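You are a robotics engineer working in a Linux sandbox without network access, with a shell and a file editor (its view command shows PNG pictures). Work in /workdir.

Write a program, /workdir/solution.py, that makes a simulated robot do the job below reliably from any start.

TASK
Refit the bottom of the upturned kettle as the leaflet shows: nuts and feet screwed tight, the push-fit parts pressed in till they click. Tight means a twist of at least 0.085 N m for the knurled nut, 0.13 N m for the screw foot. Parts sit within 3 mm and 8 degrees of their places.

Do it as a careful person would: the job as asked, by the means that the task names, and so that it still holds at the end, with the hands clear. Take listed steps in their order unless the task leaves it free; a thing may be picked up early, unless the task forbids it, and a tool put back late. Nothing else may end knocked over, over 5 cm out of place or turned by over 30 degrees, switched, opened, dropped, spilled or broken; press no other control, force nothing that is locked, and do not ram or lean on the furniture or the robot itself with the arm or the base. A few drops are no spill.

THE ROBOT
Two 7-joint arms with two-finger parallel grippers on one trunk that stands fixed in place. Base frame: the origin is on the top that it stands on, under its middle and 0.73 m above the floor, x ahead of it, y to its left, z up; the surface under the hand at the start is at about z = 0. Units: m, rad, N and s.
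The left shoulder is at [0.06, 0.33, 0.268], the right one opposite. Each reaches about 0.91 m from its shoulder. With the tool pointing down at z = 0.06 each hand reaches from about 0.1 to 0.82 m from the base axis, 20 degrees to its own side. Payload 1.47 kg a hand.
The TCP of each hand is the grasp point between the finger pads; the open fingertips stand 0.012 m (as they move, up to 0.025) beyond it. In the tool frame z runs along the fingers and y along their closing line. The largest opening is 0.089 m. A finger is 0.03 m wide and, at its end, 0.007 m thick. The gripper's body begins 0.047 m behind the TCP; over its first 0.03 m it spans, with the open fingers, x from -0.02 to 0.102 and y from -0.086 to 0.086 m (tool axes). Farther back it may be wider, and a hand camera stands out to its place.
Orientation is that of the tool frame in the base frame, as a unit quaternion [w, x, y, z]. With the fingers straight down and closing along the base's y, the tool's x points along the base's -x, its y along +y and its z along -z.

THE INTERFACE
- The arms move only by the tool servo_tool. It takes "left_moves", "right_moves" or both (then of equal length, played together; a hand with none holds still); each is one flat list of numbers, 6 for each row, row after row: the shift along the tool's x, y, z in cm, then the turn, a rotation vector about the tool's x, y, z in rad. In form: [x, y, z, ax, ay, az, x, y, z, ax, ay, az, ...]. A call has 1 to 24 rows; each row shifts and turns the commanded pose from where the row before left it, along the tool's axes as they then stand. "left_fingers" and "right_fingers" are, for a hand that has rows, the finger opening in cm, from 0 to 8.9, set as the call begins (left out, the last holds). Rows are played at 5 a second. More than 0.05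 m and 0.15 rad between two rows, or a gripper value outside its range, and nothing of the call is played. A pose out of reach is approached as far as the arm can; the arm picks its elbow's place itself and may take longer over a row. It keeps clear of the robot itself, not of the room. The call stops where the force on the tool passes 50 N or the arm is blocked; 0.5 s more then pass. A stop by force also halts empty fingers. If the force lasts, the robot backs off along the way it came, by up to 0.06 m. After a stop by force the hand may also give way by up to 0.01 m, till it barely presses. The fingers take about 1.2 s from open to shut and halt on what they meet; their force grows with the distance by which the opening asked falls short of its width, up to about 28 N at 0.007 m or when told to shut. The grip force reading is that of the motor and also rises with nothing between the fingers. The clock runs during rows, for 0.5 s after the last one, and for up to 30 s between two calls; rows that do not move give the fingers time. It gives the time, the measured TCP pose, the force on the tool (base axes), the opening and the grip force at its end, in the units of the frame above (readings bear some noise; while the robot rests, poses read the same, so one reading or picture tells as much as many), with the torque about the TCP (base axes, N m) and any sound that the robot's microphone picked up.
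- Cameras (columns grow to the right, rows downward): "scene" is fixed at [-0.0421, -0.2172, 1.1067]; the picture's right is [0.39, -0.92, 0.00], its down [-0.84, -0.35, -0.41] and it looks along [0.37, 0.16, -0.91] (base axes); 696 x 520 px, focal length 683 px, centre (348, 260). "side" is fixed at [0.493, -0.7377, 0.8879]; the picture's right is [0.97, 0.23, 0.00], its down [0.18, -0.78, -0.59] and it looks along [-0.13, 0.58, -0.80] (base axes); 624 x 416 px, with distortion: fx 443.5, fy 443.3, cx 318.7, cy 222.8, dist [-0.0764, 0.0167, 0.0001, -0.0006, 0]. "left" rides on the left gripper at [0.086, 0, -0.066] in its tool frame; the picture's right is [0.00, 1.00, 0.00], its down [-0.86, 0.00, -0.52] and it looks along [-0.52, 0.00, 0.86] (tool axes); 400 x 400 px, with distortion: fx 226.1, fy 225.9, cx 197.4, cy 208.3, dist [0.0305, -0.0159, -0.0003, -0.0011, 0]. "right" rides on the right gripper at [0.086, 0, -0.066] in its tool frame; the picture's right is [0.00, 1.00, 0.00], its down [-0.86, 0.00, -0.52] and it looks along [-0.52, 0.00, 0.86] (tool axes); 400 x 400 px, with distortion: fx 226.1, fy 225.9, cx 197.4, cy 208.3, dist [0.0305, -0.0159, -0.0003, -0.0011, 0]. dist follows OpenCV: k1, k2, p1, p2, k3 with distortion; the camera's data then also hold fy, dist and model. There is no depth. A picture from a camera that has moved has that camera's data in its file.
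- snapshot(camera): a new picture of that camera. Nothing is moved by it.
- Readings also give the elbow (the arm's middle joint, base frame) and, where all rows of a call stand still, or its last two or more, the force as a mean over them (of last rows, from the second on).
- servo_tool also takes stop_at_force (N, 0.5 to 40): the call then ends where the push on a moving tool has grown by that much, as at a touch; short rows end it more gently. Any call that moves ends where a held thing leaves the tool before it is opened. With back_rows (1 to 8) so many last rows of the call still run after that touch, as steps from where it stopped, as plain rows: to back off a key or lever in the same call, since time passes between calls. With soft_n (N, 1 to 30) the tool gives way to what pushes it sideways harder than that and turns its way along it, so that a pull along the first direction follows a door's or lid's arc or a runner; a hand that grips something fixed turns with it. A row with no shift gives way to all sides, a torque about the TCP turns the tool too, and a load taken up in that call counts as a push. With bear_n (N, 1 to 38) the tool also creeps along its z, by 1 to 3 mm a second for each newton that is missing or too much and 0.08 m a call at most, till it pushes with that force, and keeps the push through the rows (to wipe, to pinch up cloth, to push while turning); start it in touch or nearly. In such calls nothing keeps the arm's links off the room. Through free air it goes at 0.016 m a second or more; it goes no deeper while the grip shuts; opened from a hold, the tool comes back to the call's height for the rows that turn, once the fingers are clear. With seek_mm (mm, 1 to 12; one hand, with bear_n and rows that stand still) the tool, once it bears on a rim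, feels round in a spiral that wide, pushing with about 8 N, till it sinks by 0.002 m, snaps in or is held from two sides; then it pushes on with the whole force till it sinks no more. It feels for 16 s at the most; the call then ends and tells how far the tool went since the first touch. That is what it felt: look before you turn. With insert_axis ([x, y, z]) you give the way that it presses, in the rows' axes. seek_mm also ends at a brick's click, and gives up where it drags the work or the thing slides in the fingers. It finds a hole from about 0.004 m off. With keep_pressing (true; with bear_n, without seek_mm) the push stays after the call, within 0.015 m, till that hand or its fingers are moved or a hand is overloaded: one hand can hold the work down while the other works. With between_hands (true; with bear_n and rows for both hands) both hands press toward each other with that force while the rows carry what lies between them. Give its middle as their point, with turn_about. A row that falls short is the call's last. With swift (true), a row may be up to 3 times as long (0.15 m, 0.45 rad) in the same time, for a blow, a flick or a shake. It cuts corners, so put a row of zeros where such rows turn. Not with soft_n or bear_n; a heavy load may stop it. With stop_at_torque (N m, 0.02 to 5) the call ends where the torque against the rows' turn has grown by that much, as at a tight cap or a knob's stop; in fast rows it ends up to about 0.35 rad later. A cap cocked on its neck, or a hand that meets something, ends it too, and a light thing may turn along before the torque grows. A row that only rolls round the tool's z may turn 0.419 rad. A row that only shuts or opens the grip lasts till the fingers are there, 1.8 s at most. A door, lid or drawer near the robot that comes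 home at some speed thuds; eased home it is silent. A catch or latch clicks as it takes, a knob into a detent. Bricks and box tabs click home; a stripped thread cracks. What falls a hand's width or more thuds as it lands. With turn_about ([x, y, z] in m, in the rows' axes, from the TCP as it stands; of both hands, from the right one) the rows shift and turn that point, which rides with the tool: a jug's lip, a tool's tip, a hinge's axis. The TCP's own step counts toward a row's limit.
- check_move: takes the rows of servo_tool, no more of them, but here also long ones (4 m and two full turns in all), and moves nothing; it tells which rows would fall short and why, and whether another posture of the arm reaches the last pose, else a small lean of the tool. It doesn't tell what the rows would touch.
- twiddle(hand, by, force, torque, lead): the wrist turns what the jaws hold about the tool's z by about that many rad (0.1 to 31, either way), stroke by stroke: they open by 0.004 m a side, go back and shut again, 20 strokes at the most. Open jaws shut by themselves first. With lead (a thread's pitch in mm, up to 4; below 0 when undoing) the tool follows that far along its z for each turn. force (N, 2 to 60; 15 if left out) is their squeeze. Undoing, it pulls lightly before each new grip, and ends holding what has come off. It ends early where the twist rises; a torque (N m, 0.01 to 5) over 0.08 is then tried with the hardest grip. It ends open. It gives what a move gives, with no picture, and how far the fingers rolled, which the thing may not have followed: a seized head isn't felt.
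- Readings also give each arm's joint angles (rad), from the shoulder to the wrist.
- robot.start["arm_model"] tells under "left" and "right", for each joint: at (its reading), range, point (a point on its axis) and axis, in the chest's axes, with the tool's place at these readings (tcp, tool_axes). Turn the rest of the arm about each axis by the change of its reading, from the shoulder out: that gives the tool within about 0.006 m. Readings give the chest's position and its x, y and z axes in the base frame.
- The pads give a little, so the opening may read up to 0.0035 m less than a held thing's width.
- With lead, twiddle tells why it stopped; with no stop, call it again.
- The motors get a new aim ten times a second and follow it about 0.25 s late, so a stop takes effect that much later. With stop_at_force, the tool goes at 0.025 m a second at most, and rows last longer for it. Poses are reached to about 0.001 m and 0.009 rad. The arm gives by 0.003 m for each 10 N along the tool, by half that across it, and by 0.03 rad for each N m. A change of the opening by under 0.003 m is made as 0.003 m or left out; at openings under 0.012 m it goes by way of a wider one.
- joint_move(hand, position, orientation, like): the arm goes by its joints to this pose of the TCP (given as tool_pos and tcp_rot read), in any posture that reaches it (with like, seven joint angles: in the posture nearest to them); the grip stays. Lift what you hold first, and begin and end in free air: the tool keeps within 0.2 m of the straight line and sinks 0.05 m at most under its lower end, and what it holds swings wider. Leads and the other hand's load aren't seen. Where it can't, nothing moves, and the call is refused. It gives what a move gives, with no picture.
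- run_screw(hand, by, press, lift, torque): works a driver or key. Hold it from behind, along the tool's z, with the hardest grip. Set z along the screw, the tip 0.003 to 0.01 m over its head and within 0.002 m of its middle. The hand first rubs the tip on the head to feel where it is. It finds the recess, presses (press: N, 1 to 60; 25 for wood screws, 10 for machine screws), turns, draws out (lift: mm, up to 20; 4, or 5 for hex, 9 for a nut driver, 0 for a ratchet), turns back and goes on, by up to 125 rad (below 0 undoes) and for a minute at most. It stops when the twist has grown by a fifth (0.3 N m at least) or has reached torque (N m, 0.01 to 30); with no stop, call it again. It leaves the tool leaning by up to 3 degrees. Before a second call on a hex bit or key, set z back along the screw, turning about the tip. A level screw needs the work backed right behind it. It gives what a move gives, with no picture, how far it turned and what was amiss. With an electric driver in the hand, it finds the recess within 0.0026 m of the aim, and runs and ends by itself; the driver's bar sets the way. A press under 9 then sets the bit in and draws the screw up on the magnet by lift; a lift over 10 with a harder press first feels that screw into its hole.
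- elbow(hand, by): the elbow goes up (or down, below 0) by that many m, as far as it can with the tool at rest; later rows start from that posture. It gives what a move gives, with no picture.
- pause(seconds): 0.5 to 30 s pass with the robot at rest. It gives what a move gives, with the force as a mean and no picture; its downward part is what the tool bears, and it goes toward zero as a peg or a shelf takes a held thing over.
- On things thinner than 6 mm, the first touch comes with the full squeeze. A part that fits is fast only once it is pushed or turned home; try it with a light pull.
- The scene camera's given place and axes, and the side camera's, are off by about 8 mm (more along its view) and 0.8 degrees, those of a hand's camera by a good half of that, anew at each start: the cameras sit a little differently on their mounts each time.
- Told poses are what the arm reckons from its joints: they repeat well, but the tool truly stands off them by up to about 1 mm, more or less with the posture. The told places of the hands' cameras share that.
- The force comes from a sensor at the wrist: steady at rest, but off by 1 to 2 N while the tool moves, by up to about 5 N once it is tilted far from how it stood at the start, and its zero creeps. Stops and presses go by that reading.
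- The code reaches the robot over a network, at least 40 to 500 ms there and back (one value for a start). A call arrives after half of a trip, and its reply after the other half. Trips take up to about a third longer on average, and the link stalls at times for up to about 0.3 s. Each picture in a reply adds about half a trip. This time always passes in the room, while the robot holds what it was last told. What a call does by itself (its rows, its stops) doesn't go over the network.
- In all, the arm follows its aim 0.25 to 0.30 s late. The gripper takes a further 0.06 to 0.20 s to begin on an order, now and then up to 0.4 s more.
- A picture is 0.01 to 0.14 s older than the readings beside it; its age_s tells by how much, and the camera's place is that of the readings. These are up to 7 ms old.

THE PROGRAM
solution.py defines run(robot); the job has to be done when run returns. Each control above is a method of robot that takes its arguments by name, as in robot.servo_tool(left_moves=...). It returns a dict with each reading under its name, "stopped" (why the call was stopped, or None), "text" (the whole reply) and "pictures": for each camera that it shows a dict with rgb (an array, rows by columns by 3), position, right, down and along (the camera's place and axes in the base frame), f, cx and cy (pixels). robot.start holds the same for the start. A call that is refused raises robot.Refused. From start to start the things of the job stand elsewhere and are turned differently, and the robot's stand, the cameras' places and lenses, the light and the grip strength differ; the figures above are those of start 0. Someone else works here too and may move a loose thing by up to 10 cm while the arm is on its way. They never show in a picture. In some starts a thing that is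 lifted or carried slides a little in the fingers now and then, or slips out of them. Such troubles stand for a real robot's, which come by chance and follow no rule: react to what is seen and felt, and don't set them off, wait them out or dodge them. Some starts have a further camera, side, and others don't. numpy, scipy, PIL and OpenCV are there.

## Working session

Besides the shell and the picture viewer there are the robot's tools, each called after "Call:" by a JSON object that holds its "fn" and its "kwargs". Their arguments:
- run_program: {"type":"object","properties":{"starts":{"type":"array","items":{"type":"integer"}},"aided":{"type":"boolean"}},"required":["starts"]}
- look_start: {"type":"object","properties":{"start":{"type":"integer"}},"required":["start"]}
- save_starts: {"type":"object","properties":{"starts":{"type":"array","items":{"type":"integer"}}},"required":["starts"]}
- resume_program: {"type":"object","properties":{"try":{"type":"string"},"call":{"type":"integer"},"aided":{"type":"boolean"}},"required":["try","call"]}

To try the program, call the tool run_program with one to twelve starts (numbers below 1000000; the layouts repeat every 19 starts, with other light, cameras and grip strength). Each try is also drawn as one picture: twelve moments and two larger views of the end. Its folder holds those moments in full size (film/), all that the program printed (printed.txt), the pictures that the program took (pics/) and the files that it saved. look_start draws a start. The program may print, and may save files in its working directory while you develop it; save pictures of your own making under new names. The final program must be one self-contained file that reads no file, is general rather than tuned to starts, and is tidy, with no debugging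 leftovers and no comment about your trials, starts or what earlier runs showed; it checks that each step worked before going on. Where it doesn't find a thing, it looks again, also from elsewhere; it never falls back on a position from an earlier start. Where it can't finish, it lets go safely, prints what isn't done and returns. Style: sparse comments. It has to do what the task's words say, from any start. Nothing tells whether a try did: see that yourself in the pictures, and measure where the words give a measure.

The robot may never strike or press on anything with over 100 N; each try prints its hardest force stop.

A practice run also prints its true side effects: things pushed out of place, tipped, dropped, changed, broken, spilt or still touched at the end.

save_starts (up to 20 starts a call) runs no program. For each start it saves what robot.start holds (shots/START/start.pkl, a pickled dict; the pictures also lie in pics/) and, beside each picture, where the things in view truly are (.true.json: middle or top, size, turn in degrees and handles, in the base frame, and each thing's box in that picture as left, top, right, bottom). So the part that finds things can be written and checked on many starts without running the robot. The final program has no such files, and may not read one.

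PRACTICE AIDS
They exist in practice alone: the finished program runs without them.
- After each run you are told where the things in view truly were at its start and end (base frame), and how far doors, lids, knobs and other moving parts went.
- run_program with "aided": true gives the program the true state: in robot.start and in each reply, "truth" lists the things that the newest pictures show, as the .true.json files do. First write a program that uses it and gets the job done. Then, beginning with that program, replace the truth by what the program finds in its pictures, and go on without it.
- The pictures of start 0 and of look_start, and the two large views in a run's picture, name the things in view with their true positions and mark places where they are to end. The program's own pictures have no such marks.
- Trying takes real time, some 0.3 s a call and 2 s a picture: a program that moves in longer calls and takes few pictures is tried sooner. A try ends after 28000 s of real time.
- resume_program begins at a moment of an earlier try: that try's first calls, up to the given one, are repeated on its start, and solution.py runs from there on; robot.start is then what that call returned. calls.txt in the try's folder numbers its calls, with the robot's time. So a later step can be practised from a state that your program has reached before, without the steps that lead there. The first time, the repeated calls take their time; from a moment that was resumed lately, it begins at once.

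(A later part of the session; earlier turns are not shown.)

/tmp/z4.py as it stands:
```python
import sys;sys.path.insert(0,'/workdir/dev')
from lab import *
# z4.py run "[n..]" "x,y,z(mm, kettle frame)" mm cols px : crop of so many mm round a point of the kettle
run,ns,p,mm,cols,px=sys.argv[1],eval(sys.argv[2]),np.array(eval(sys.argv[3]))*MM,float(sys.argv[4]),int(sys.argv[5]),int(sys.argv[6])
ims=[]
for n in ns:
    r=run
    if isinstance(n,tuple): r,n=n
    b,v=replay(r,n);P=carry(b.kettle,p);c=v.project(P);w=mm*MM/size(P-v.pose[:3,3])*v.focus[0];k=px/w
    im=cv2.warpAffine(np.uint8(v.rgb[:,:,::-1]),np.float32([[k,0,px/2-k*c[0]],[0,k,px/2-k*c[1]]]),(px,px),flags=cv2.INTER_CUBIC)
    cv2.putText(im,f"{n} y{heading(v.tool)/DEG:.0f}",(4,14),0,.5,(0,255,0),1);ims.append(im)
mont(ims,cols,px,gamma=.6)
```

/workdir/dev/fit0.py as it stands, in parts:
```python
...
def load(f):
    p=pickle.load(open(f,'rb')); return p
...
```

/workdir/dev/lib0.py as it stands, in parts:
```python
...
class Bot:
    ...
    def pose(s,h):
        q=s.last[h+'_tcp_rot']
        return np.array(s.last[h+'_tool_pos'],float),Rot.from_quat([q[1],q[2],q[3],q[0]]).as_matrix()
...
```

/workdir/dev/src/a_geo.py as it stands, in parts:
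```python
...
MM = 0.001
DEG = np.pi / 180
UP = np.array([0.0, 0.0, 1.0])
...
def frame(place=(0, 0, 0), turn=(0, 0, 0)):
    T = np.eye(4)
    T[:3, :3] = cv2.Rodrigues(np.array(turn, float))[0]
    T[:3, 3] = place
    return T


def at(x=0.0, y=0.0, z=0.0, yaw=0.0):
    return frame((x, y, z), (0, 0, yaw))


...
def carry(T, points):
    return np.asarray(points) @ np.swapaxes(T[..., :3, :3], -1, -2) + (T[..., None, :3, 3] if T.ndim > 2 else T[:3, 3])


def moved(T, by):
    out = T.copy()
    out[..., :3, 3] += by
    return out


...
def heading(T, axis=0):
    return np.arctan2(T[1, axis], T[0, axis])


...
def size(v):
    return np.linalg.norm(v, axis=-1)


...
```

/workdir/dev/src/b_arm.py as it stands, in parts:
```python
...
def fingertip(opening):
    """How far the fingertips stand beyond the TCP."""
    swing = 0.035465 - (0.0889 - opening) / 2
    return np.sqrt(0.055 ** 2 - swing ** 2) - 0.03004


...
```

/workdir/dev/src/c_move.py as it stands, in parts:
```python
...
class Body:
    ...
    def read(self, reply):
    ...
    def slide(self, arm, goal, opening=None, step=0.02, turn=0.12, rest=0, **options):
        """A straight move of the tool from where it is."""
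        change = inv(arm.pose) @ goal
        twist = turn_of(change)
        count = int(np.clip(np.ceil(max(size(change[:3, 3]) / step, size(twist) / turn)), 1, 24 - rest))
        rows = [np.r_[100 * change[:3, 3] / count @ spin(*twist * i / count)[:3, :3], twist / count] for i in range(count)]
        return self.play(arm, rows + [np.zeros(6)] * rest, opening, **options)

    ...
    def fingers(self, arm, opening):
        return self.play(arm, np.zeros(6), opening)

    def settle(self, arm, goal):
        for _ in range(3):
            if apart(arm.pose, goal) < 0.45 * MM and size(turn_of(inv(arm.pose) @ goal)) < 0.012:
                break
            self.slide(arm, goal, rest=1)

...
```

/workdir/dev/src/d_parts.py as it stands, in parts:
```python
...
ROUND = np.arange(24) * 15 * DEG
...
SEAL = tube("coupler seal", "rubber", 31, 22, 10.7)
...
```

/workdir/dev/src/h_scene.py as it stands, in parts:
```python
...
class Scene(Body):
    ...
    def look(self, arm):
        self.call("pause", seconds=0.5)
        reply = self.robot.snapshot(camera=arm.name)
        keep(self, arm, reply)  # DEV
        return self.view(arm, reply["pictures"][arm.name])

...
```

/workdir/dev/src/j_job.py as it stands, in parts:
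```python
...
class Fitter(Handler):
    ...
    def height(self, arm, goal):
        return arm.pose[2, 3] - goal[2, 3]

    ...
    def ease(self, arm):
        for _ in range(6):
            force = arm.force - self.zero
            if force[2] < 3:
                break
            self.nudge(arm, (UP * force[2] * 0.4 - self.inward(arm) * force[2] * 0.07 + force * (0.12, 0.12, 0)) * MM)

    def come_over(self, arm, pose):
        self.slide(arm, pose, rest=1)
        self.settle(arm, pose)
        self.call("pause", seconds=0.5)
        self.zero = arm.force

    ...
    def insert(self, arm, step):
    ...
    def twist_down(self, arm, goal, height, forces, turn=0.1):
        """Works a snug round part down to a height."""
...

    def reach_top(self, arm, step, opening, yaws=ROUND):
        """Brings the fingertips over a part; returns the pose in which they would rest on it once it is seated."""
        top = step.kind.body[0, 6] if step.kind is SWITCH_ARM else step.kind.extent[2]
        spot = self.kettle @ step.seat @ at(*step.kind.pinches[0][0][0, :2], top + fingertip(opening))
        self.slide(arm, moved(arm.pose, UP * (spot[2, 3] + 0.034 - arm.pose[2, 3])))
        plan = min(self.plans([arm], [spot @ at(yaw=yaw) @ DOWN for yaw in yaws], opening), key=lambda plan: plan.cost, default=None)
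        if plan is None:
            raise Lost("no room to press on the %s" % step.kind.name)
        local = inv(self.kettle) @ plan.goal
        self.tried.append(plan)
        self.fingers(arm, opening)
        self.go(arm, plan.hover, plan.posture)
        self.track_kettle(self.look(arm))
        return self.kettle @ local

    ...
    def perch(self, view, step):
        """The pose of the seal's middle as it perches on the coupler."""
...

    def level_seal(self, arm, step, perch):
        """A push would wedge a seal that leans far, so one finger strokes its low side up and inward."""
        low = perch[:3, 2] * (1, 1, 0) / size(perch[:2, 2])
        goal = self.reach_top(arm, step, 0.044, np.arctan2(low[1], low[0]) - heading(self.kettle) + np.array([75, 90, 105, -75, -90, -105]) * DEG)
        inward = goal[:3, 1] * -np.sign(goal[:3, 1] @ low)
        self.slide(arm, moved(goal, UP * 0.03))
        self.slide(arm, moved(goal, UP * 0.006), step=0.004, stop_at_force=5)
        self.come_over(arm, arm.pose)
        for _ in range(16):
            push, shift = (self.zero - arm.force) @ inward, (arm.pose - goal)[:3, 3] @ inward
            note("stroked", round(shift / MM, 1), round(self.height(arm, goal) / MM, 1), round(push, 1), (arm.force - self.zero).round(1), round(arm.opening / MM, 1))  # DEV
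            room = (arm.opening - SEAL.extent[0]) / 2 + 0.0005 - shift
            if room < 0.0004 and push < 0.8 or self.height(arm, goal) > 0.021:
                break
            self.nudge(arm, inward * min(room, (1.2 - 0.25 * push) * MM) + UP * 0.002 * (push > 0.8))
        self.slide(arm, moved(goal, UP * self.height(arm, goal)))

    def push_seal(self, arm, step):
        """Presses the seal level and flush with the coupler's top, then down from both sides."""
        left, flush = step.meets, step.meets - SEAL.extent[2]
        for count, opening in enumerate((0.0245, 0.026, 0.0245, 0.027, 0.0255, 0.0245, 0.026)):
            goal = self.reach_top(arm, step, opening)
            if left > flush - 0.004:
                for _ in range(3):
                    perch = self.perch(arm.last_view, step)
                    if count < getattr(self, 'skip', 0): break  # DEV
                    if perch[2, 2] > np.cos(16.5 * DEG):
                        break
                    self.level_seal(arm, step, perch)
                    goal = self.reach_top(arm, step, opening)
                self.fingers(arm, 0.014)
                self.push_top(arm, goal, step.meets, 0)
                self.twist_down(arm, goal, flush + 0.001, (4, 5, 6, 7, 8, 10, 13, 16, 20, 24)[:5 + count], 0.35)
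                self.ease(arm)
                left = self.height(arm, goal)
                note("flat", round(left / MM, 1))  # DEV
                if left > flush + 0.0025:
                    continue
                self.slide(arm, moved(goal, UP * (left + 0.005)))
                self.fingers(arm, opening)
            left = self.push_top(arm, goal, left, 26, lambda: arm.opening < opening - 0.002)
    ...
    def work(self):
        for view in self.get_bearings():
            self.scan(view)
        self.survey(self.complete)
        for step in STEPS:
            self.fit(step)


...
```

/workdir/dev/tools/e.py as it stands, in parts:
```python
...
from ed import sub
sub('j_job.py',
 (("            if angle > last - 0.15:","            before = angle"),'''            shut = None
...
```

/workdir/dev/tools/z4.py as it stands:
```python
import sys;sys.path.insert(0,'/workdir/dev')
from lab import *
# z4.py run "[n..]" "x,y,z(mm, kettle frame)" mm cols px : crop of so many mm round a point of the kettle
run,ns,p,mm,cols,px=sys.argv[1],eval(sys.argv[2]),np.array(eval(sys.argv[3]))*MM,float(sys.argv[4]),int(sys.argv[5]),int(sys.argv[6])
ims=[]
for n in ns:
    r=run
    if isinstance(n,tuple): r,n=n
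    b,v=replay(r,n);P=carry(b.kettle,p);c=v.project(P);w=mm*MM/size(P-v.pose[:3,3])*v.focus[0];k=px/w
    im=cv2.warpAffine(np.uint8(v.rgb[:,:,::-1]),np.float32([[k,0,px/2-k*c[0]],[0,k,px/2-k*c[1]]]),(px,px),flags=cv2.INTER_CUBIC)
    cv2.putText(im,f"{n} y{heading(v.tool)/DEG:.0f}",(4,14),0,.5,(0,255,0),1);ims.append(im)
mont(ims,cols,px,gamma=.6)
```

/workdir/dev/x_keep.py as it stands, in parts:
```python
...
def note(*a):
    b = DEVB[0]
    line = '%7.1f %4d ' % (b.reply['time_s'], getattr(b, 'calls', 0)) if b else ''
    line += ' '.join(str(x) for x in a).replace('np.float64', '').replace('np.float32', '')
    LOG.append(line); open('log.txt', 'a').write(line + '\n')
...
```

Call:
{"fn": "resume_program", "kwargs": {"try": "041_start101", "call": 1052, "aided": true}}

```text
start 101: the program ran to its end; ended at 1717 s after 11 calls; force stops 0; side effects: none; picture: runs/049_start101/film.png
truly, at the start (base frame, m): thermal cut-out middle [0.192, 0.22, 0.007], turned -143.0 degrees; kettle control middle [0.528, 0.249, 0.015], turned 102.0 degrees; ceramic spacer middle [0.272, -0.109, 0.007], turned 6.0 degrees; ceramic spacer middle [0.51, 0.11, 0.007], turned 155.0 degrees; steam pipe middle [0.448, 0.221, 0.013], turned 33.0 degrees; coupler seal middle [0.347, -0.137, 0.006], turned 173.0 degrees; bottom cover middle [0.472, -0.375, 0.022], turned -154.0 degrees; knurled nut middle [0.472, 0.134, 0.006], turned -18.0 degrees; knurled nut middle [0.283, 0.174, 0.006], turned 18.0 degrees; red link middle [0.503, 0.348, 0.006], turned -15.0 degrees; blue link middle [0.321, -0.047, 0.006], turned -103.0 degrees; pilot light middle [0.213, 0.058, 0.006], turned 21.0 degrees; switch arm middle [0.576, 0.15, 0.005], turned -82.0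 degrees; switch paddle middle [0.22, -0.197, 0.006], turned -80.0 degrees; screw foot middle [0.261, -0.265, 0.007], turned 20.0 degrees; screw foot middle [0.296, -0.165, 0.007], turned 150.0 degrees
truly, at the end (base frame, m): 
Stopped: no room to press on the coupler seal
Not done: coupler seal, switch arm, bottom cover, screw foot, screw foot, screw foot, switch paddle, vent cap
sim 1717 real 9 cpu 2 seeks 0
```

```bash
cd /workdir && grep -v "kettle" runs/049_start101/log.txt | cut -c1-110 | head -70
```

```text
 1706.0    2 [v001 left real 1 cpu 0]
 1707.5    4 [v002 right real 2 cpu 0]
 1712.1    9 [v003 right real 5 cpu 1]
 1712.1    9 seal lean 23 0.82
```

```bash
cd /workdir && python3 - <<'E'
import sys; sys.path.insert(0,'dev'); from ed import sub
sub('j_job.py',("def reach_top(self, arm, step, opening, yaws=ROUND):","def reach_top(self, arm, step, opening, yaws=ROUND, rise=0.0):"),
("top + fingertip(opening))","top + rise + fingertip(opening))"),
("""        goal = self.reach_top(arm, step, 0.044, np.arctan2(low[1], low[0]) - heading(self.kettle) + np.array([75, 90, 105, -75, -90, -105]) * DEG)
""","""        yaws = np.arctan2(low[1], low[0]) - heading(self.kettle) + np.array([75, 90, 105, -75, -90, -105]) * DEG
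        goal = self.reach_top(arm, step, 0.044, yaws, 0.006)
"""),
("""        self.slide(arm, moved(goal, UP * 0.03))
        self.slide(arm, moved(goal, UP * 0.006), step=0.004, stop_at_force=5)
        self.come_over(arm, arm.pose)
""","""        self.come_over(arm, moved(goal, UP * 0.024))
        self.slide(arm, goal, step=0.004, stop_at_force=5)
"""),("self.height(arm, goal) > 0.021","self.height(arm, goal) > 0.015"))
E
python3 dev/res.py 041_start101 134 'self.push_seal(arm, step)
self.look(arm)'
```

```text
[' 1704.4 1052 [v134 right real 1700 cpu 190]\n']
```

Call:
{"fn": "resume_program", "kwargs": {"try": "041_start101", "call": 1052, "aided": true}}

```text
start 101: the program ran to its end; ended at 2295 s after 458 calls; force stops 0; side effects: none; picture: runs/050_start101/film.png
truly, at the start (base frame, m): thermal cut-out middle [0.192, 0.22, 0.007], turned -143.0 degrees; kettle control middle [0.528, 0.249, 0.015], turned 102.0 degrees; ceramic spacer middle [0.272, -0.109, 0.007], turned 6.0 degrees; ceramic spacer middle [0.51, 0.11, 0.007], turned 155.0 degrees; steam pipe middle [0.448, 0.221, 0.013], turned 33.0 degrees; coupler seal middle [0.347, -0.137, 0.006], turned 173.0 degrees; bottom cover middle [0.472, -0.375, 0.022], turned -154.0 degrees; knurled nut middle [0.472, 0.134, 0.006], turned -18.0 degrees; knurled nut middle [0.283, 0.174, 0.006], turned 18.0 degrees; red link middle [0.503, 0.348, 0.006], turned -15.0 degrees; blue link middle [0.321, -0.047, 0.006], turned -103.0 degrees; pilot light middle [0.213, 0.058, 0.006], turned 21.0 degrees; switch arm middle [0.576, 0.15, 0.005], turned -82.0 degrees; switch paddle middle [0.22, -0.197, 0.006], turned -80.0 degrees; screw foot middle [0.261, -0.265, 0.007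], turned 20.0 degrees; screw foot middle [0.296, -0.165, 0.007], turned 150.0 degrees
truly, at the end (base frame, m): 
Not done: coupler seal, switch arm, bottom cover, screw foot, screw foot, screw foot, switch paddle, vent cap
sim 2294 real 659 cpu 33 seeks 0
```

```bash
cd /workdir && grep -v "kettle" runs/050_start101/log.txt | cut -c1-110 | head -70
```

```text
 1706.0    2 [v001 left real 1 cpu 1]
 1707.5    4 [v002 right real 3 cpu 1]
 1712.1    9 [v003 right real 5 cpu 1]
 1712.1    9 seal lean 23 0.82
 1722.0   14 [v004 right real 12 cpu 2]
 1727.3   17 stroked 0.2 -0.5 -0.2 [ 0.2 -0.1 -0.2] 44.0
 1728.3   18 stroked 1.6 -0.1 0.0 [ 0.  -0.2 -0.1] 44.0
 1729.2   19 stroked 2.7 -0.4 0.4 [-0.4  0.1 -0.2] 44.0
 1730.2   20 stroked 3.2 -0.2 2.2 [-2.2 -1.2  0.6] 44.5
 1731.2   21 stroked 4.2 0.9 1.5 [-1.5 -0.3 -1.6] 44.5
 1732.2   22 stroked 5.3 3.5 1.2 [-1.2 -0.5 -1.4] 44.5
 1733.1   23 stroked 6.0 5.3 1.5 [-1.5 -0.2 -1.5] 44.5
 1734.1   24 stroked 6.8 7.4 1.4 [-1.4 -0.4 -1.8] 44.5
 1735.0   25 stroked 7.4 10.4 2.2 [-2.2 -0.1  0.5] 44.5
 1736.0   26 stroked 7.3 11.1 -0.1 [ 0.1 -0.2 -0.5] 44.0
 1742.2   32 [v005 right real 36 cpu 3]
 1742.2   32 seal lean 23 0.78
 1748.9   37 [v006 right real 42 cpu 4]
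 1754.3   40 stroked 0.1 -0.9 -0.1 [0.1 0.  0. ] 44.0
 1755.2   41 stroked 1.7 -0.6 -0.1 [ 0.1 -0.1  0. ] 44.0
 1756.2   42 stroked 2.7 -0.5 0.6 [-0.6  0.3  0.2] 44.5
 1757.1   43 stroked 3.2 -0.4 1.5 [-1.5  0.4  0.5] 44.5
 1758.1   44 stroked 4.5 0.8 1.2 [-1.2 -0.4 -1.4] 44.5
 1759.1   45 stroked 5.1 2.9 1.4 [-1.4  0.  -1.5] 44.5
 1760.1   46 stroked 6.3 5.9 1.1 [-1.1 -0.2 -1. ] 44.5
 1761.0   47 stroked 7.0 7.2 1.4 [-1.4 -0.2 -1.5] 44.5
 1762.0   48 stroked 7.8 8.6 1.2 [-1.2 -0.2 -2.1] 44.5
 1763.0   49 stroked 7.8 12.0 -0.1 [ 0.1 -0.2 -0.3] 44.0
 1769.5   55 [v007 right real 64 cpu 5]
 1769.5   55 seal lean 24 0.76
 1777.7   60 [v008 right real 70 cpu 6]
 1784.0   64 stroked 0.7 0.2 -0.1 [ 0.1  0.  -0.1] 44.0
 1785.0   65 stroked 1.7 0.2 -0.1 [ 0.1  0.  -0.1] 44.0
 1786.0   66 stroked 2.6 0.1 0.4 [-0.3  0.3  0.1] 44.0
 1787.0   67 stroked 3.1 0.2 1.7 [-1.7  0.4  0.5] 44.5
 1787.9   68 stroked 4.1 1.6 0.9 [-0.9  0.1 -1.2] 44.5
 1788.9   69 stroked 5.4 4.2 1.6 [-1.5  0.5 -0.7] 44.5
 1789.9   70 stroked 6.5 5.5 1.1 [-1.1  0.3 -1.4] 44.5
 1790.8   71 stroked 7.3 7.7 1.3 [-1.3  0.3 -0.9] 44.5
 1791.8   72 stroked 6.9 10.3 0.5 [-0.4  0.4 -0.2] 44.5
 1798.1   78 [v009 right real 90 cpu 6]
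 1807.3   85 top [ 0.06  0.7  26.44]
 1807.3   85 top pressed 26.44 [-0.5 -0.2  0.7] 14.1
 1809.3   87 work 4 [ 0.06  0.8  26.24] [-1.3 -0.5  4.1]
 1810.9   88 work 5 [ 0.16  0.3  26.24] [0.7 0.2 4.1]
 1812.5   89 work 6 [ 0.76  0.2  25.84] [-0.1 -0.5  6.1]
 1814.0   90 work 7 [ 1.26  0.1  25.74] [ 0.  -1.6  6.6]
 1818.0   92 STOPPED stopped in row 1 (right hand): the held thing left the tool; the commanded pose is now th
 1819.0   93 work 8 [ 0.66 -0.3  20.04] [-2.1 -3.2  9.6]
 1821.2   94 STOPPED stopped in row 4 (right hand): the held thing left the tool; the commanded pose is now th
 1821.2   94 flat 19.4
 1822.1   95 STOPPED stopped in row 1 (right hand): the held thing left the tool; the commanded pose is now th
 1826.3   99 [v010 right real 129 cpu 7]
 1826.3   99 seal lean 31 0.7
 1836.0  104 [v011 right real 135 cpu 8]
 1841.2  107 stroked 0.3 0.0 -0.0 [ 0.1  0.  -0.1] 43.5
 1842.2  108 stroked 1.4 0.3 0.0 [ 0.   0.  -0.1] 43.5
 1843.2  109 stroked 2.7 0.0 0.2 [ 0.1  0.2 -0.1] 44.0
 1844.1  110 stroked 3.1 0.3 1.4 [0.3 1.5 0.2] 44.0
 1845.1  111 stroked 4.3 1.1 1.1 [ 0.   1.1 -1.3] 44.0
 1846.1  112 stroked 5.6 3.6 0.9 [-0.1  0.9 -2.1] 44.0
 1847.0  113 stroked 5.9 6.6 1.5 [ 0.   1.5 -0.3] 44.0
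 1848.0  114 stroked 7.0 7.2 1.5 [-0.3  1.5 -0.5] 44.0
 1848.9  115 stroked 7.1 10.6 -0.0 [ 0.2  0.  -0.2] 44.0
 1855.2  121 [v012 right real 155 cpu 8]
 1855.2  121 seal lean 28 0.81
 1866.4  126 [v013 right real 162 cpu 10]
 1875.5  132 stroked 0.3 -0.9 -0.1 [ 0.  -0.1  0.1] 43.5
 1876.5  133 stroked 1.5 -0.6 -0.1 [ 0.1 -0.1 -0.1] 43.5
 1877.4  134 stroked 2.5 -0.3 0.0 [ 0.   0.  -0.1] 43.5
```

```bash
cd /workdir && python3 - <<'E'
import pickle,glob,numpy as np
for f in sorted(glob.glob('runs/050_start101/v*.pkl')):
    d=pickle.load(open(f,'rb')); t=d['truth'] or []
    s=[x for x in t if 'seal' in x['name']]; c=[x for x in t if 'control' in x['name']]
    if f.endswith('003.pkl'): print(s,c)
    if s and c: print(f[-7:-4], ((np.array(s[0]['middle'])-c[0]['middle'])*1000).round(1), s[0].get('size'), s[0].get('turn_deg',s[0].get('turn')))
E
grep "lean\|flat\|top pr" runs/050_start101/log.txt | cut -c1-70
```

```text
[] []
 1712.1    9 seal lean 23 0.82
 1742.2   32 seal lean 23 0.78
 1769.5   55 seal lean 24 0.76
 1807.3   85 top pressed 26.44 [-0.5 -0.2  0.7] 14.1
 1821.2   94 flat 19.4
 1826.3   99 seal lean 31 0.7
 1855.2  121 seal lean 28 0.81
 1893.7  146 seal lean 27 0.87
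 1931.6  175 top pressed 24.89 [-0.3 -0.4  0.6] 14.1
 1949.1  189 flat 21.7
 1954.3  194 seal lean 26 0.6
 1990.4  221 seal lean 29 0.94
 2021.3  246 seal lean 27 0.77
 2056.0  273 top pressed 25.44 [-0.6 -0.4  0.7] 14.1
 2078.5  291 flat 17.7
 2084.0  296 seal lean 26 0.77
 2113.9  317 seal lean 25 0.81
 2142.7  340 seal lean 27 0.87
 2180.5  366 top pressed 24.23 [-0.4 -0.2  1. ] 14.1
 2201.9  382 flat 22.3
 2206.7  387 seal lean 20 0.77
 2236.6  410 seal lean 16 0.65
 2244.0  414 top pressed 23.17 [-0.5 -0.2  1. ] 14.1
 2267.4  433 flat 14.6
 2284.6  449 top pressed -0.23 [-5.2 -2.8 24.7] 26.4
```

```bash
cd /workdir && python3 - <<'E'
s=open('dev/src/j_job.py').read()
a=s.index('    def level_seal'); b=s.index('    def push_seal')
new='''    def level_seal(self, arm, step, perch):
        """A push would wedge a seal that leans far. The coupler keeps it round, so it is gripped and turned level."""
        axis = perch[:3, 2]
        yaws = np.arctan2(axis[1], axis[0]) - heading(self.kettle) + np.array([75, 90, 105, -75, -90, -105]) * DEG
        level = self.reach_top(arm, step, 0.042, yaws, step.meets - SEAL.extent[2] - 0.002)
        middle = carry(self.kettle @ step.seat, UP * (step.meets + SEAL.middle[2] - 0.002))
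        grip = frame(perch[:3, 3], np.cross(UP, axis) / size(axis[:2]) * np.arccos(axis[2])) @ at(*-middle) @ level
        self.come_over(arm, moved(level, UP * 0.03))
        self.slide(arm, moved(grip, axis * 0.022))
        self.slide(arm, grip, step=0.004, stop_at_force=5)
        self.settle(arm, grip)
        self.fingers(arm, 0.022)
        note("gripped", round(arm.opening / MM, 1), (arm.force - self.zero).round(1), arm.torque)  # DEV
        self.look(arm)  # DEV
        self.slide(arm, level, turn=0.05, rest=1)
        note("levelled", ((arm.pose - level)[:3, 3] / MM).round(2), round(arm.opening / MM, 1), (arm.force - self.zero).round(1), arm.torque)  # DEV
        self.look(arm)  # DEV
        self.twist_down(arm, level, -0.005, (5, 7, 9, 12), 0.2)
        self.ease(arm)
        self.fingers(arm, 0.038)

'''
s=s[:a]+new+s[b:]
open('dev/src/j_job.py','w').write(s)
E
grep -n "^def frame" -A8 dev/src/a_geo.py
python3 dev/res.py 041_start101 134 'self.push_seal(arm, step)
self.look(arm)'
```

```text
29:def frame(place=(0, 0, 0), turn=(0, 0, 0)):
30-    T = np.eye(4)
31-    T[:3, :3] = cv2.Rodrigues(np.array(turn, float))[0]
32-    T[:3, 3] = place
33-    return T
34-
35-
36-def at(x=0.0, y=0.0, z=0.0, yaw=0.0):
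37-    return frame((x, y, z), (0, 0, yaw))
[' 1704.4 1052 [v134 right real 1700 cpu 190]\n']
```

Call:
{"fn": "resume_program", "kwargs": {"try": "041_start101", "call": 1052, "aided": true}}

```text
start 101: the program ran to its end; ended at 1805 s after 82 calls; force stops 0; side effects: none; picture: runs/051_start101/film.png
truly, at the start (base frame, m): thermal cut-out middle [0.192, 0.22, 0.007], turned -143.0 degrees; kettle control middle [0.528, 0.249, 0.015], turned 102.0 degrees; ceramic spacer middle [0.272, -0.109, 0.007], turned 6.0 degrees; ceramic spacer middle [0.51, 0.11, 0.007], turned 155.0 degrees; steam pipe middle [0.448, 0.221, 0.013], turned 33.0 degrees; coupler seal middle [0.347, -0.137, 0.006], turned 173.0 degrees; bottom cover middle [0.472, -0.375, 0.022], turned -154.0 degrees; knurled nut middle [0.472, 0.134, 0.006], turned -18.0 degrees; knurled nut middle [0.283, 0.174, 0.006], turned 18.0 degrees; red link middle [0.503, 0.348, 0.006], turned -15.0 degrees; blue link middle [0.321, -0.047, 0.006], turned -103.0 degrees; pilot light middle [0.213, 0.058, 0.006], turned 21.0 degrees; switch arm middle [0.576, 0.15, 0.005], turned -82.0 degrees; switch paddle middle [0.22, -0.197, 0.006], turned -80.0 degrees; screw foot middle [0.261, -0.265, 0.007], turned 20.0 degrees; screw foot middle [0.296, -0.165, 0.007], turned 150.0 degrees
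truly, at the end (base frame, m): 
Not done: coupler seal, switch arm, bottom cover, screw foot, screw foot, screw foot, switch paddle, vent cap
sim 1805 real 165 cpu 5 seeks 0
```

```bash
cd /workdir && cat runs/051_start101/log.txt | cut -c1-130 | head -50
```

```text
 1706.0    2 [v001 left real 1 cpu 1]
 1707.5    4 [v002 right real 2 cpu 1]
 1712.2    9 [v003 right real 6 cpu 1]
 1712.2    9 kettle [456.82 -70.15] -91.08 0.68
 1712.2    9 seal lean 21 0.74
 1719.3   14 [v004 right real 12 cpu 3]
 1719.3   14 kettle [456.78 -70.16] -90.92 0.66
 1733.3   23 gripped 30.7 [-0.6  0.5  5. ] [-0.02 -0.01 -0.03]
 1734.5   25 [v005 right real 36 cpu 3]
 1737.4   26 levelled [-0.38 -1.24 -3.03] 30.7 [-1.9 -1.   1.2] [-0.2  -0.13  0.02]
 1738.6   28 [v006 right real 47 cpu 3]
 1739.8   29 work 5 [-0.28 -1.04 -3.03] [-2.5 -1.9  3.2]
 1743.4   32 work 7 [ 0.02 -1.04 -4.13] [-2.7 -1.   6.2]
 1753.0   40 [v007 right real 70 cpu 3]
 1753.0   40 kettle [456.33 -70.36] -91.48 0.69
 1753.0   40 seal lean 8 0.77
 1760.2   44 top [ 0.17 -0.14 21.54]
 1760.2   44 top pressed 21.54 [ 0.2 -0.4  0.1] 13.6
 1762.1   46 work 4 [ 0.07 -0.24 21.14] [-0.8  0.1  4. ]
 1764.7   48 work 5 [-0.53  0.06 19.54] [-2.6  0.1  4.6]
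 1767.3   50 work 6 [ 0.37 -0.14 18.84] [ 0.1 -0.6  5.5]
 1768.9   51 work 7 [ 0.37 -0.34 18.04] [-1.4 -0.2  5.6]
 1771.4   53 work 8 [ 0.37 -0.34 17.04] [-0.2 -0.9  7.2]
 1773.9   55 flat 15.8
 1783.5   63 top [-0.33  0.86 15.94]
 1794.2   73 top pressed -0.36 [-5.3 -3.7 27.8] 25.9
 1797.8   76 STOPPED stopped in row 1 (right hand): the held thing left the tool; the commanded pose is now the measured one [0.49
 1800.2   79 [v008 right real 163 cpu 5]
```

```bash
cd /workdir && python3 /tmp/z4.py 051_start101 "[4,5,6,7,8]" 0,0,42 90 5 240; sed -n 12,32p runs/051_start101/calls_dev.txt | cut -c1-150
```

```text
 1722.7   16 servo r p [456.9 -69.9 249.3] w 41.9 g 0.0 F [-0.6  0.7  1.6] M [-0.16 -0.09 -0.02] {'right_moves': 2} | None | None
 1723.9   17 pause r p [456.8 -69.9 249.2] w 41.9 g 0.1 F [-0.6  0.7  1.7] M [-0.16 -0.1  -0.02] {'seconds': 0.5} | None | None
 1725.5   18 servo r p [438.5 -65.2 234.1] w 41.9 g 0.0 F [-0.6  0.7  1.6] M [-0.12 -0.02 -0.03] {'right_moves': 4} | None | None
 1727.7   19 servo r p [446.2 -69.3 215.7] w 41.9 g 0.0 F [-0.4  0.6  2. ] M [-0.13  0.02 -0.05] {'stop_at_force': 5, 'right_moves': 6} | stopped in r
 1728.8   20 servo r p [445.9 -67.7 215.6] w 42.4 g 0.1 F [-3.1 -0.4  6. ] M [-0.16  0.16 -0.03] {'right_moves': 2} | None | None
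 1730.0   21 servo r p [445.6 -67.1 214.7] w 42.9 g 1.0 F [-5.5  0.2  8.6] M [-0.12  0.27 -0.04] {'right_moves': 2} | None | None
 1731.2   22 servo r p [446.  -67.1 214.8] w 43.2 g 2.0 F [-6.6  1.1 10.2] M [-0.11  0.31 -0.05] {'right_moves': 2} | None | None
 1733.3   23 servo r p [447.2 -69.1 212.4] w 30.7 g 27.5 F [-1.2  1.2  6.7] M [-0.02 -0.01 -0.03] {'right_moves': 1, 'right_fingers': 2.2} | None | No
 1734.5   24 pause r p [447.2 -69.  212.4] w 30.7 g 27.0 F [-1.3  1.3  6.7] M [-0.06 -0.05 -0.03] {'seconds': 0.5} | None | None
 1737.4   26 servo r p [456.4 -71.4 216.3] w 30.7 g 27.6 F [-2.5 -0.3  2.9] M [-0.2  -0.13  0.02] {'right_moves': 9} | None | None
 1738.6   27 pause r p [456.5 -71.2 216.3] w 30.7 g 26.7 F [-2.4 -0.8  2.1] M [-0.22 -0.07 -0.02] {'seconds': 0.5} | None | None
 1739.8   29 servo r p [456.5 -71.2 216.3] w 30.7 g 27.0 F [-3.1 -1.2  4.9] M [-0.23 -0.03 -0.02] {'right_moves': 1} | None | None
 1741.4   30 servo r p [456.9 -71.2 215.2] w 30.7 g 27.1 F [-2.6 -0.4  4.7] M [-0.18 -0.06  0.11] {'right_moves': 4} | None | None
 1742.4   31 servo r p [456.8 -71.2 215.2] w 30.7 g 27.2 F [-2.5  0.1  6.2] M [-0.21 -0.02  0.08] {'right_moves': 1} | None | None
 1743.4   32 servo r p [456.8 -71.2 215.2] w 30.7 g 27.4 F [-3.3 -0.3  7.9] M [-0.22 -0.03  0.08] {'right_moves': 1} | None | None
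 1744.9   33 servo r p [457.  -71.2 213.2] w 30.7 g 27.9 F [-0.9  0.5  6.5] M [-0.22 -0.07  0.09] {'right_moves': 4} | None | None
 1745.9   34 servo r p [456.9 -71.5 213.3] w 30.7 g 27.2 F [1.8 1.7 2.9] M [-0.16 -0.17  0.01] {'right_moves': 1} | None | None
 1747.3   35 servo r p [455.8 -71.8 212. ] w 37.6 g 0.0 F [-0.5  0.8  1.4] M [-0.16 -0.08 -0.02] {'right_moves': 1, 'right_fingers': 3.8} | None | Non
 1748.4   36 servo r p [456.  -72.1 242.2] w 37.6 g 0.1 F [-0.6  0.8  1.3] M [-0.16 -0.09 -0.02] {'right_moves': 2} | None | None
 1750.0   37 servo r p [456.1 -72.1 241.9] w 24.3 g 0.0 F [-0.6  0.6  1.3] M [-0.13 -0.1  -0.02] {'right_moves': 1, 'right_fingers': 2.45} | None | No
 1751.7   38 joint r p [456.7 -69.8 258.1] w 24.3 g 0.0 F [-0.6  0.7  1.2] M [-0.16 -0.09 -0.02] {} | None | None
```

View /tmp/a.png

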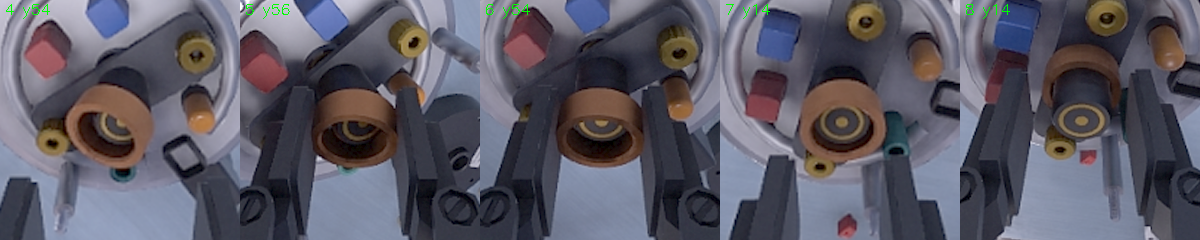

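```bash
cd /workdir && python3 - <<'E'
import sys; sys.path.insert(0,'dev'); from ed import sub
sub('j_job.py',("self.reach_top(arm, step, 0.042, yaws, step.meets - SEAL.extent[2] - 0.002)","self.reach_top(arm, step, 0.039, yaws, step.meets - SEAL.extent[2] + 0.001)"),
("""        self.slide(arm, moved(grip, axis * 0.022))
        self.slide(arm, grip, step=0.004, stop_at_force=5)
        self.settle(arm, grip)
""","""        self.come_over(arm, moved(grip, axis * 0.016))
        self.slide(arm, grip, step=0.003, stop_at_force=5)
"""),
("""        self.look(arm)  # DEV
        self.slide(arm, level, turn""","""        self.slide(arm, level, turn"""),
("""        self.look(arm)  # DEV
        self.twist_down(arm, level, -0.005, (5, 7, 9, 12), 0.2)""","""        self.twist_down(arm, level, -0.006, (5, 7, 8, 10, 12), 0.2)"""),
("""                    if count < getattr(self, 'skip', 0): break  # DEV
""",""),("[:5 + count]","[:6 + count]"))
E
cat /tmp/lg.sh; grep -n "TROUBLE\|STEP\|STOPPED\|HEARD" runs/041_start105/log.txt | cut -c1-150 | tail -22
```

```text
#!/bin/bash
# lg.sh run from to [width]
awk -v a=$2 -v b=$3 '$1>=a && $1<=b' /workdir/runs/$1/log.txt | grep -v "${5:-SURVEY\|stroke\| scan }" | sed 's/\[v\([0-9]*\) \(.\).*/v\1\2/; s/  */ /g; s/\.0\b/./g' | cut -c1-${4:-150}
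96:  280.5  139 STOPPED stopped in row 1 (left hand): the force on the tool passed its limit at 50 N (the readings are from after the stop); the comma
174:  576.5  293 STOPPED stopped in row 1 (left hand): the held thing left the tool; the commanded pose is now the measured one [0.236, 0.26, 0.026, 2
224:  684.7  349 STEP ceramic spacer
254:  778.0  409 STEP ceramic spacer
272:  837.1  439 STEP thermal cut-out
302:  924.6  499 STEP blue link
329: 1015.7  561 STEP red link
369: 1162.0  653 STEP steam pipe
388: 1221.4  698 STEP pilot light
431: 1387.9  797 STEP kettle control
443: 1414.6  814 TROUBLE the fingers did not close on the kettle control
444: 1414.6  814 STEP kettle control
453: 1440.6  827 TROUBLE the fingers did not close on the kettle control
454: 1440.6  827 STEP kettle control
463: 1464.5  841 TROUBLE the fingers did not close on the kettle control
464: 1464.5  841 STEP kettle control
473: 1487.3  852 TROUBLE the fingers did not close on the kettle control
474: 1487.3  852 STEP kettle control
483: 1513.5  866 TROUBLE the fingers did not close on the kettle control
484: 1513.5  866 STEP kettle control
493: 1540.2  880 TROUBLE the fingers did not close on the kettle control
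```

```bash
cd /workdir && /tmp/lg.sh 041_start105 1387 1470 170 | head -40; cat dev/src/g_spot.py
```

```text
 1387.9 797 v127l
 1387.9 797 kettle [453.91 31.33] -89.11 0.68
 1387.9 797 STEP kettle control
 1396.3 802 v128l
 1396.3 802 decide 1 False [(1.2, 'kettle control', [0., 0., -1.])]
 1396.3 802 plan kettle control left cost 2.7 1.21 lean 30 [0. 1. 0.] [354.7 468.6 14.6] [ 0. 0. -1.]
 1402.7 806 v129l
 1402.7 806 decide 2 False [(1.34, 'kettle control', [0., 0., -1.]), (1.22, 'kettle control', [0., 0., -1.])]
 1402.7 806 plan kettle control left cost 2.66 1.21 lean 30 [0. 1. 0.] [355.2 468.1 14.6] [ 0. 0. -1.]
 1410.7 810 pick width 27.5 of 21.8 off [ 0.02 0.18 -0.06]
 1414.6 814 v130l
 1414.6 814 TROUBLE the fingers did not close on the kettle control
 1414.6 814 STEP kettle control
 1414.6 814 plan kettle control left cost 3.32 1.47 lean 45 [0. 1. 0.] [356.7 468.5 14.5] [ 0. 0. -1.]
 1423.1 818 v131l
 1423.1 818 decide 2 True [(1.17, 'kettle control', [-0., 0., -1.]), (0.65, 'kettle control', [-0.3, -0., 1.])]
 1423.1 818 plan kettle control left cost 3.54 1.28 lean 35 [-0. 0. -1.] [354.8 468.1 14.3] [-0.01 0. -1. ]
 1436.2 823 pick width 27.5 of 21.8 off [ 0.09 -0.77 0.32]
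 1440.6 827 v132l
 1440.6 827 TROUBLE the fingers did not close on the kettle control
 1440.6 827 STEP kettle control
 1440.6 827 plan kettle control left cost 2.38 0.76 lean 0 [ 0. 0. -1.] [355.7 468.5 14.6] [ 0. 0. -1.]
 1449.1 831 v133l
 1449.1 831 decide 2 False [(1.19, 'kettle control', [0., 0., -1.])]
 1449.1 831 plan kettle control left cost 2.23 0.76 lean 0 [ 0. 0. -1.] [354.4 468.2 14.6] [ 0. 0. -1.]
 1460.4 837 pick width 27.5 of 21.8 off [0.86 0.52 0.13]
 1464.5 841 v134l
 1464.5 841 TROUBLE the fingers did not close on the kettle control
 1464.5 841 STEP kettle control
 1464.5 841 plan kettle control left cost 2.4 0.76 lean 0 [ 0. 0. -1.] [354.4 470.1 14.6] [ 0. 0. -1.]


# ---------------------------------------------------------------- finding the parts

# Each paint against the table's colour: hue and its spread (degrees), strength and its spread (logarithmic).
PAINTS = {"white": (44, 9, 0.19, 0.3), "beige": (53, 7, 0.3, 0.22), "brass": (68, 9, 0.9, 0.45), "amber": (53, 6, 1.1, 0.3),
          "rubber": (40, 6, 0.78, 0.25), "brown": (27, 8, 0.58, 0.35), "red": (7, 10, 1.05, 0.45), "green": (155, 22, 0.42, 0.5),
          "blue": (-114, 22, 0.5, 0.5), "wood": (45, 6, 0.6, 0.25), "dark": (25, 40, 0.14, 0.5)}
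CLOSE = 0.215
TINT_MIX = np.float32([[1, 0, 1 / 12], [-1, 1, 1 / 12], [0, -1, 1 / 12]])


class Thing:
    def __init__(self, kind, pose, trust):
        self.kind, self.pose, self.trust = kind, pose, trust
        self.rivals, self.evidence, self.eyes = [], [], []
        self.propped = self.doubtful = self.measured = self.expected = False
        self.shifts = self.misses = 0
        self.width = None

    @property
    def middle(self):
        return carry(self.pose, self.kind.middle)

    @property
    def solid(self):
        return self.pose, self.kind.body

    @property
    def weight(self):
        return self.trust * max(self.kind.extent) ** 0.4

    @property
    def upright(self):
        return self.pose[2, 2] > 0.97

    def filling(self):
        """Points that fill the thing."""
        low, high = bounds(self.kind.body)
        points = np.stack(np.meshgrid(*np.linspace(low, high, 11).T), -1).reshape(-1, 3)
        return carry(self.pose, points[depth(self.kind.body, points) < 0.2 * MM])


def tints(view, clear):
    """How each pixel's colour (two numbers) and lightness differ from the table round it."""
    logs = np.log(cv2.GaussianBlur(view.rgb, (0, 0), 0.8) + 8) @ TINT_MIX
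    small, clear = cv2.resize(logs, None, fx=0.25, fy=0.25, interpolation=cv2.INTER_AREA), clear[2::4, 2::4]
    usual = np.median(small[clear], 0)
    plain = clear & (size((small - usual)[..., :2]) < 0.15)
    filled = small[tuple(ndimage.distance_transform_edt(~plain, return_distances=False, return_indices=True))]
    table = (cv2.medianBlur(np.uint8(np.clip((filled - usual) * 300 + 128, 0, 255)), 29) - 128.0) / 300 + usual
    for _ in range(2):
        weight = np.float32(clear & (size(small - table) < 0.05))[..., None] * np.ones(3)
        table = (cv2.GaussianBlur(small * weight, (0, 0), 3) + 0.03 * table) / (cv2.GaussianBlur(weight, (0, 0), 3) + 0.03)
    return logs - cv2.resize(np.float32(table), logs.shape[1::-1])


class Evidence:
    """For each pixel and paint a vote, from -1 (bare table) to 1."""

    def __init__(self, view, clear):
        self.view, self.clear = view, clear
        tint = tints(view, clear)
        colour = size(tint[..., :2])
        strength = np.hypot(colour, np.minimum(tint[..., 2], 0) * 0.5 * (colour < 0.25))
        peak = np.maximum(cv2.dilate(strength, np.ones((4, 4), np.uint8)), 0.13)
        peak = np.where(strength > 0.25, np.minimum(peak, 1.6 * strength), peak)
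        self.filled = np.clip((strength / peak - 0.52) * 6, -1, 1) * clear
        hue = np.degrees(np.arctan2(tint[..., 1], tint[..., 0]))
        self.votes = {}
        for paint, (own, spread, strong, leeway) in PAINTS.items():
            miss = (wrap(hue - own, 360) / spread) ** 2 + (np.log(peak / strong) / leeway) ** 2
            if paint in ("white", "beige", "dark"):
                miss += (np.maximum(tint[..., 2] + 0.04 if paint == "dark" else -tint[..., 2] - 0.06, 0) / 0.04) ** 2
            self.votes[paint] = np.float32(np.minimum(self.filled, 0) + np.maximum(self.filled, 0) * np.exp(-miss / 2))

    def stamps(self, kind, poses):
        """For each pose: the corner of a patch of the picture, and which prism shows in each of its pixels."""
        eyes = carry(np.linalg.inv(poses), self.view.pose[None, :3, 3])[:, 0]
        rims = []
        for prism in kind.body:
            rim = outline(prism, max(prism[2:4]) / 2.5)[0]
            rims.append(self.view.project(carry(poses, np.vstack([np.c_[rim, np.full(len(rim), np.clip(z, 0, kind.extent[2]))] for z in prism[5:7]]))))
        every = np.concatenate(rims, 1)
        centres = np.c_[kind.body[:, :2], kind.body[:, 5:7].mean(1)]
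        for i, eye in enumerate(eyes):
            corner = np.floor(every[i].min(0)).astype(int) - 5
            stamp = np.zeros(np.minimum(every[i].max(0) - corner + 6, 900).astype(int)[::-1], np.uint8)
            for j in np.argsort(-size(centres - eye)):
                if not kind.body[j, 7]:
                    cv2.fillConvexPoly(stamp, cv2.convexHull(np.int32(16 * shrunk(rims[j][i] - corner))), int(j) + 1, shift=4)
            if kind is SEAL:
                ends = [cv2.fillConvexPoly(0 * stamp, np.int32(16 * (end - corner)), 1, shift=4) for end in np.split(rims[1][i], 2)]
                stamp[ends[0] & ends[1] > 0] = 0
            yield corner, stamp

    def rate(self, kind, corner, stamp, reach=0):
        """The votes for a stamp at each shift within reach."""
        wide = np.array(stamp.shape[::-1]) + 2 * reach
        total = 0
        for paint in set(kind.paints):
            own = np.float32([0] + [paint == other for other in kind.paints])[stamp]
            total = total + cv2.matchTemplate(patch(self.votes[paint], corner - reach, wide), own, cv2.TM_CCORR)
        return total

    def candidates(self, kind, pixel, area):
        """The best pose for each way of resting that fits a patch of the kind's paint."""
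        for rest, period in kind.rests:
            origin = self.view.on_level(pixel, carry(rest, kind.middle)[2])[0] * (1, 1, 0)
            spacing = np.clip(0.005 / size(kind.extent[:2]) * 2, 0.08, 0.3)
            poses = np.array([at(*origin, yaw) @ rest for yaw in np.linspace(0, period, int(period / spacing) + 1, endpoint=False)])
            best = (0,)
            for pose, (corner, stamp) in zip(poses, self.stamps(kind, poses)):
                covers = np.count_nonzero(stamp)
                if not 0.12 * covers < area < 4 * covers:
                    break
                reach = int(2 + 0.5 * np.sqrt(covers))
                _, score, _, shift = cv2.minMaxLoc(self.rate(kind, corner, stamp, reach))
                if score > best[0]:
                    best = score, pose, corner, np.array(shift) - reach, stamp
            if best[0]:
                score, pose, corner, shift, stamp = best
                middle = carry(pose, kind.middle)
                pose = moved(pose, self.view.on_level(self.view.project(middle) + shift, middle[2])[0] - middle)
                yield score * (1 if rest is kind.rests[0][0] else 0.94), kind, pose, corner + shift, stamp

    def quality(self, kind, corner, stamp, lenient):
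        """Votes inside count for a thing; its paint running on round it, and pixels not seen, count against it."""
        wide, inside = stamp.shape[::-1], np.uint8(stamp > 0)
        near = cv2.dilate(inside, np.ones((9, 9), np.uint8)) > 0
        ring = near & ~cv2.dilate(inside, np.ones((3, 3), np.uint8)).astype(bool)
        spill = np.maximum(patch(self.votes[kind.paint], corner, wide)[ring], 0).mean()
        clear = patch(np.float32(self.clear), corner, wide)
        votes, shown = self.rate(kind, corner, stamp)[0, 0] / inside.sum(), clear[stamp > 0].mean()
        strict = votes - 2 * spill - 0.5 * (1 - clear[near].mean())
        return max(strict, 0.45 * (votes / max(shown, 0.45) - 2 * spill)) if lenient else strict

    def things(self, sought=None):
        """What the picture shows; of a sought kind also what is faint and far off."""
        found, tried, whole = [], set(), copy.deepcopy(self.votes)
        for _ in range(2):
            options = []
            for paint, votes in self.votes.items():
                _, _, stats, centres = cv2.connectedComponentsWithStats(cv2.morphologyEx(np.uint8(votes > 0.35), cv2.MORPH_CLOSE, np.ones((3, 3))))
                for area, pixel in zip(stats[1:, 4], centres[1:]):
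                    if area > 14 and (paint, *pixel) not in tried:
                        tried.add((paint, *pixel))
                        options += [option for kind in KINDS if kind.paint == paint for option in self.candidates(kind, pixel, area)]
            for score, kind, pose, corner, stamp in sorted(options, key=lambda option: -option[0]):
                quality = self.quality(kind, corner, stamp, kind is sought)
                if quality > (0.1 if kind is sought and apart(pose, self.view.pose) > CLOSE else 0.25):
                    thing = Thing(kind, pose, quality)
                    thing.rivals = [Thing(other, T, votes / score) for votes, other, T, _, _ in options
                                    if score >= votes > 0.6 * score and size(carry(T, other.middle) - thing.middle) < 0.012]
                    found.append(thing)
                    self.forget(corner, stamp, kind)
        self.votes = whole
        return found

    def forget(self, corner, stamp, kind):
        shift = np.float32([[1, 0, corner[0]], [0, 1, corner[1]]])
        taken = cv2.warpAffine(cv2.dilate(stamp, np.ones((3, 3), np.uint8)), shift, tuple(self.view.limits), flags=cv2.INTER_NEAREST) > 0
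        own = np.max([self.votes[paint] for paint in kind.paints], 0)
        for votes in self.votes.values():
            votes[taken & (votes < own + 0.7)] = 0


def shrunk(corners):
    """Takes off the half pixel that drawing a polygon adds."""
    out = corners - corners.mean(0)
    return corners - 0.5 * out / (size(out)[:, None] + 1e-6)


def patch(image, corner, wide):
    """A part of an image, with zeros where it lies outside."""
    return cv2.warpAffine(image, np.float32([[1, 0, -corner[0]], [0, 1, -corner[1]]]), tuple(int(w) for w in wide), flags=cv2.INTER_NEAREST)


def centred(kind):
    """A kind's shape with its origin in the middle."""
    return kind.body - np.r_[kind.middle[:2], 0, 0, 0, kind.middle[2], kind.middle[2], 0]


def edge_score(views, body, pose, others=()):
    return np.mean([edge_scores(view, pose[None], *shown_edges(view, body, pose, others))[0] for view in views])


def sharpen(views, kind, pose, span=0.003):
    """Fits a part that rests on a level to the edges in pictures."""
    body, pose = centred(kind), pose @ at(*kind.middle)
    turns = bool(kind.period > 0 or abs(pose[2, 2]) < 0.9)
    swing = min(0.008 / size(kind.extent[:2]), 0.3)
    pose = search(views, body, pose, grid(FLAT, (span, 0.00075), (span, 0.00075), (swing * turns, swing / 3)), every=1 + (kind is COVER) * 3)
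    return refine(views, body, pose, FLAT[:2 + turns], reaches=(2, 1.5, 1.5, 1.2))[0] @ at(*-kind.middle)


def sharpen_propped(views, kind, pose):
    """The same for a part that may lean or lie on something."""
    body, pose = centred(kind), pose @ at(*kind.middle)
    sight = views[-1].pose[:3, 3] - pose[:3, 3]
    axis = np.cross(UP, pose[:3, 2 if abs(pose[2, 2]) < 0.7 else 0])
    free = np.vstack([np.r_[sight / sight[2], 0, 0, 0], np.r_[0, 0, 0, axis], FLAT])
    fits = []
    for step in grid(free, (0.006, 0.003), (0.5, 0.25)) + free[0] * 0.006:
        T = search(views, body, nudged(pose, step), grid(FLAT, (0.002, 0.001), (0.002, 0.001), (0.2, 0.1)), every=2)
        fits.append((edge_score(views, body, T), T))
    pose = max(fits, key=lambda fit: fit[0])[1]
    return refine(views, body, pose, np.vstack([FLAT, np.r_[UP, 0, 0, 0], free[1]]), reaches=(2, 1.5, 1.5, 1.2))[0] @ at(*-kind.middle)


def pointings(views, rival):
    """The outline of a stubby part on its side hardly tells which way it points, so the edges choose among all turns."""
    kind = rival.kind
    if abs(rival.pose[2, 2]) > 0.7 or kind.extent[2] > 0.02 or rival.expected:
        return [rival.pose]
    body, pose = centred(kind), rival.pose @ at(*kind.middle)
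    fits = [search(views, body, nudged(pose, FLAT[2] * yaw), grid(FLAT, (0.0045, 0.00075), (0.0045, 0.00075))) for yaw in ROUND]
    best = np.argmax([edge_score(views, body, T) for T in fits])
    return [fits[i] @ at(*-kind.middle) for i in (best, best - 12)]


def hole_score(view, kind, pose):
    """Counts for a pose that shows a part's blind hole where the picture is dark, and against it where it is not."""
    sight = view.pose[:3, 3] - pose[:3, 3]
    if kind not in (FOOT, PADDLE) or sight @ pose[:3, 2] > -0.3 * size(sight):
        return 0.0
    hole, face = (np.median(sample(view.rgb, view.project(carry(pose, radius * np.c_[np.cos(ROUND), np.sin(ROUND), 0 * ROUND]))).max(1))
                  for radius in (0.001, 0.0065))
    return np.clip(0.6 * np.log((face + 5) / (hole + 5)) - 0.17, -0.2, 0.2)


def lie_alike(kind, one, other):
    change = inv(one) @ other
    along = abs(change[2, 2]) if kind in TUBES else change[2, 2]
    return along > 0.9 and not (kind.period and abs(wrap(heading(change), kind.period)) > 0.4)


def decide(thing):
    """Settles by edges and colours in close pictures which of its rivals a thing is."""
    views = [evidence.view for evidence in thing.evidence]
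    rated = []
    for rival in thing.rivals:
        for pose in pointings(views, rival):
            pose = (sharpen_propped if thing.propped and len(views) > 1 else sharpen)(views, rival.kind, pose)
            votes = sum(evidence.rate(rival.kind, *next(evidence.stamps(rival.kind, pose[None])))[0, 0] for evidence in thing.evidence)
            hole = max([hole_score(view, rival.kind, pose) for view in views], key=abs)
            rated.append((edge_score(views, rival.kind.body, pose) + hole + 0.12 * rival.expected, votes, rival.kind, pose))
    most = max(1, *[votes for _, votes, _, _ in rated])
    rated = sorted([(sharp + 0.6 * votes / most, kind, pose) for sharp, votes, kind, pose in rated], key=lambda option: -option[0])
    note("decide", len(views), thing.propped, [(round(float(s), 2), k.name, T[2, :3].round(1).tolist()) for s, k, T in rated[:4]])  # DEV
    _, thing.kind, thing.pose = rated[0]
    lead = min([rated[0][0] - score for score, kind, pose in rated if kind is not thing.kind or not lie_alike(kind, pose, thing.pose)], default=1)
    thing.doubtful = lead < (0.06, 0.03, -1)[len(views) - 1] or thing.propped and len(views) < 2
    thing.expected = not thing.doubtful
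    if len(views) > 1 and not thing.propped:
        thing.pose = sharpen(views[-1:], thing.kind, thing.pose, 0.0015)
```

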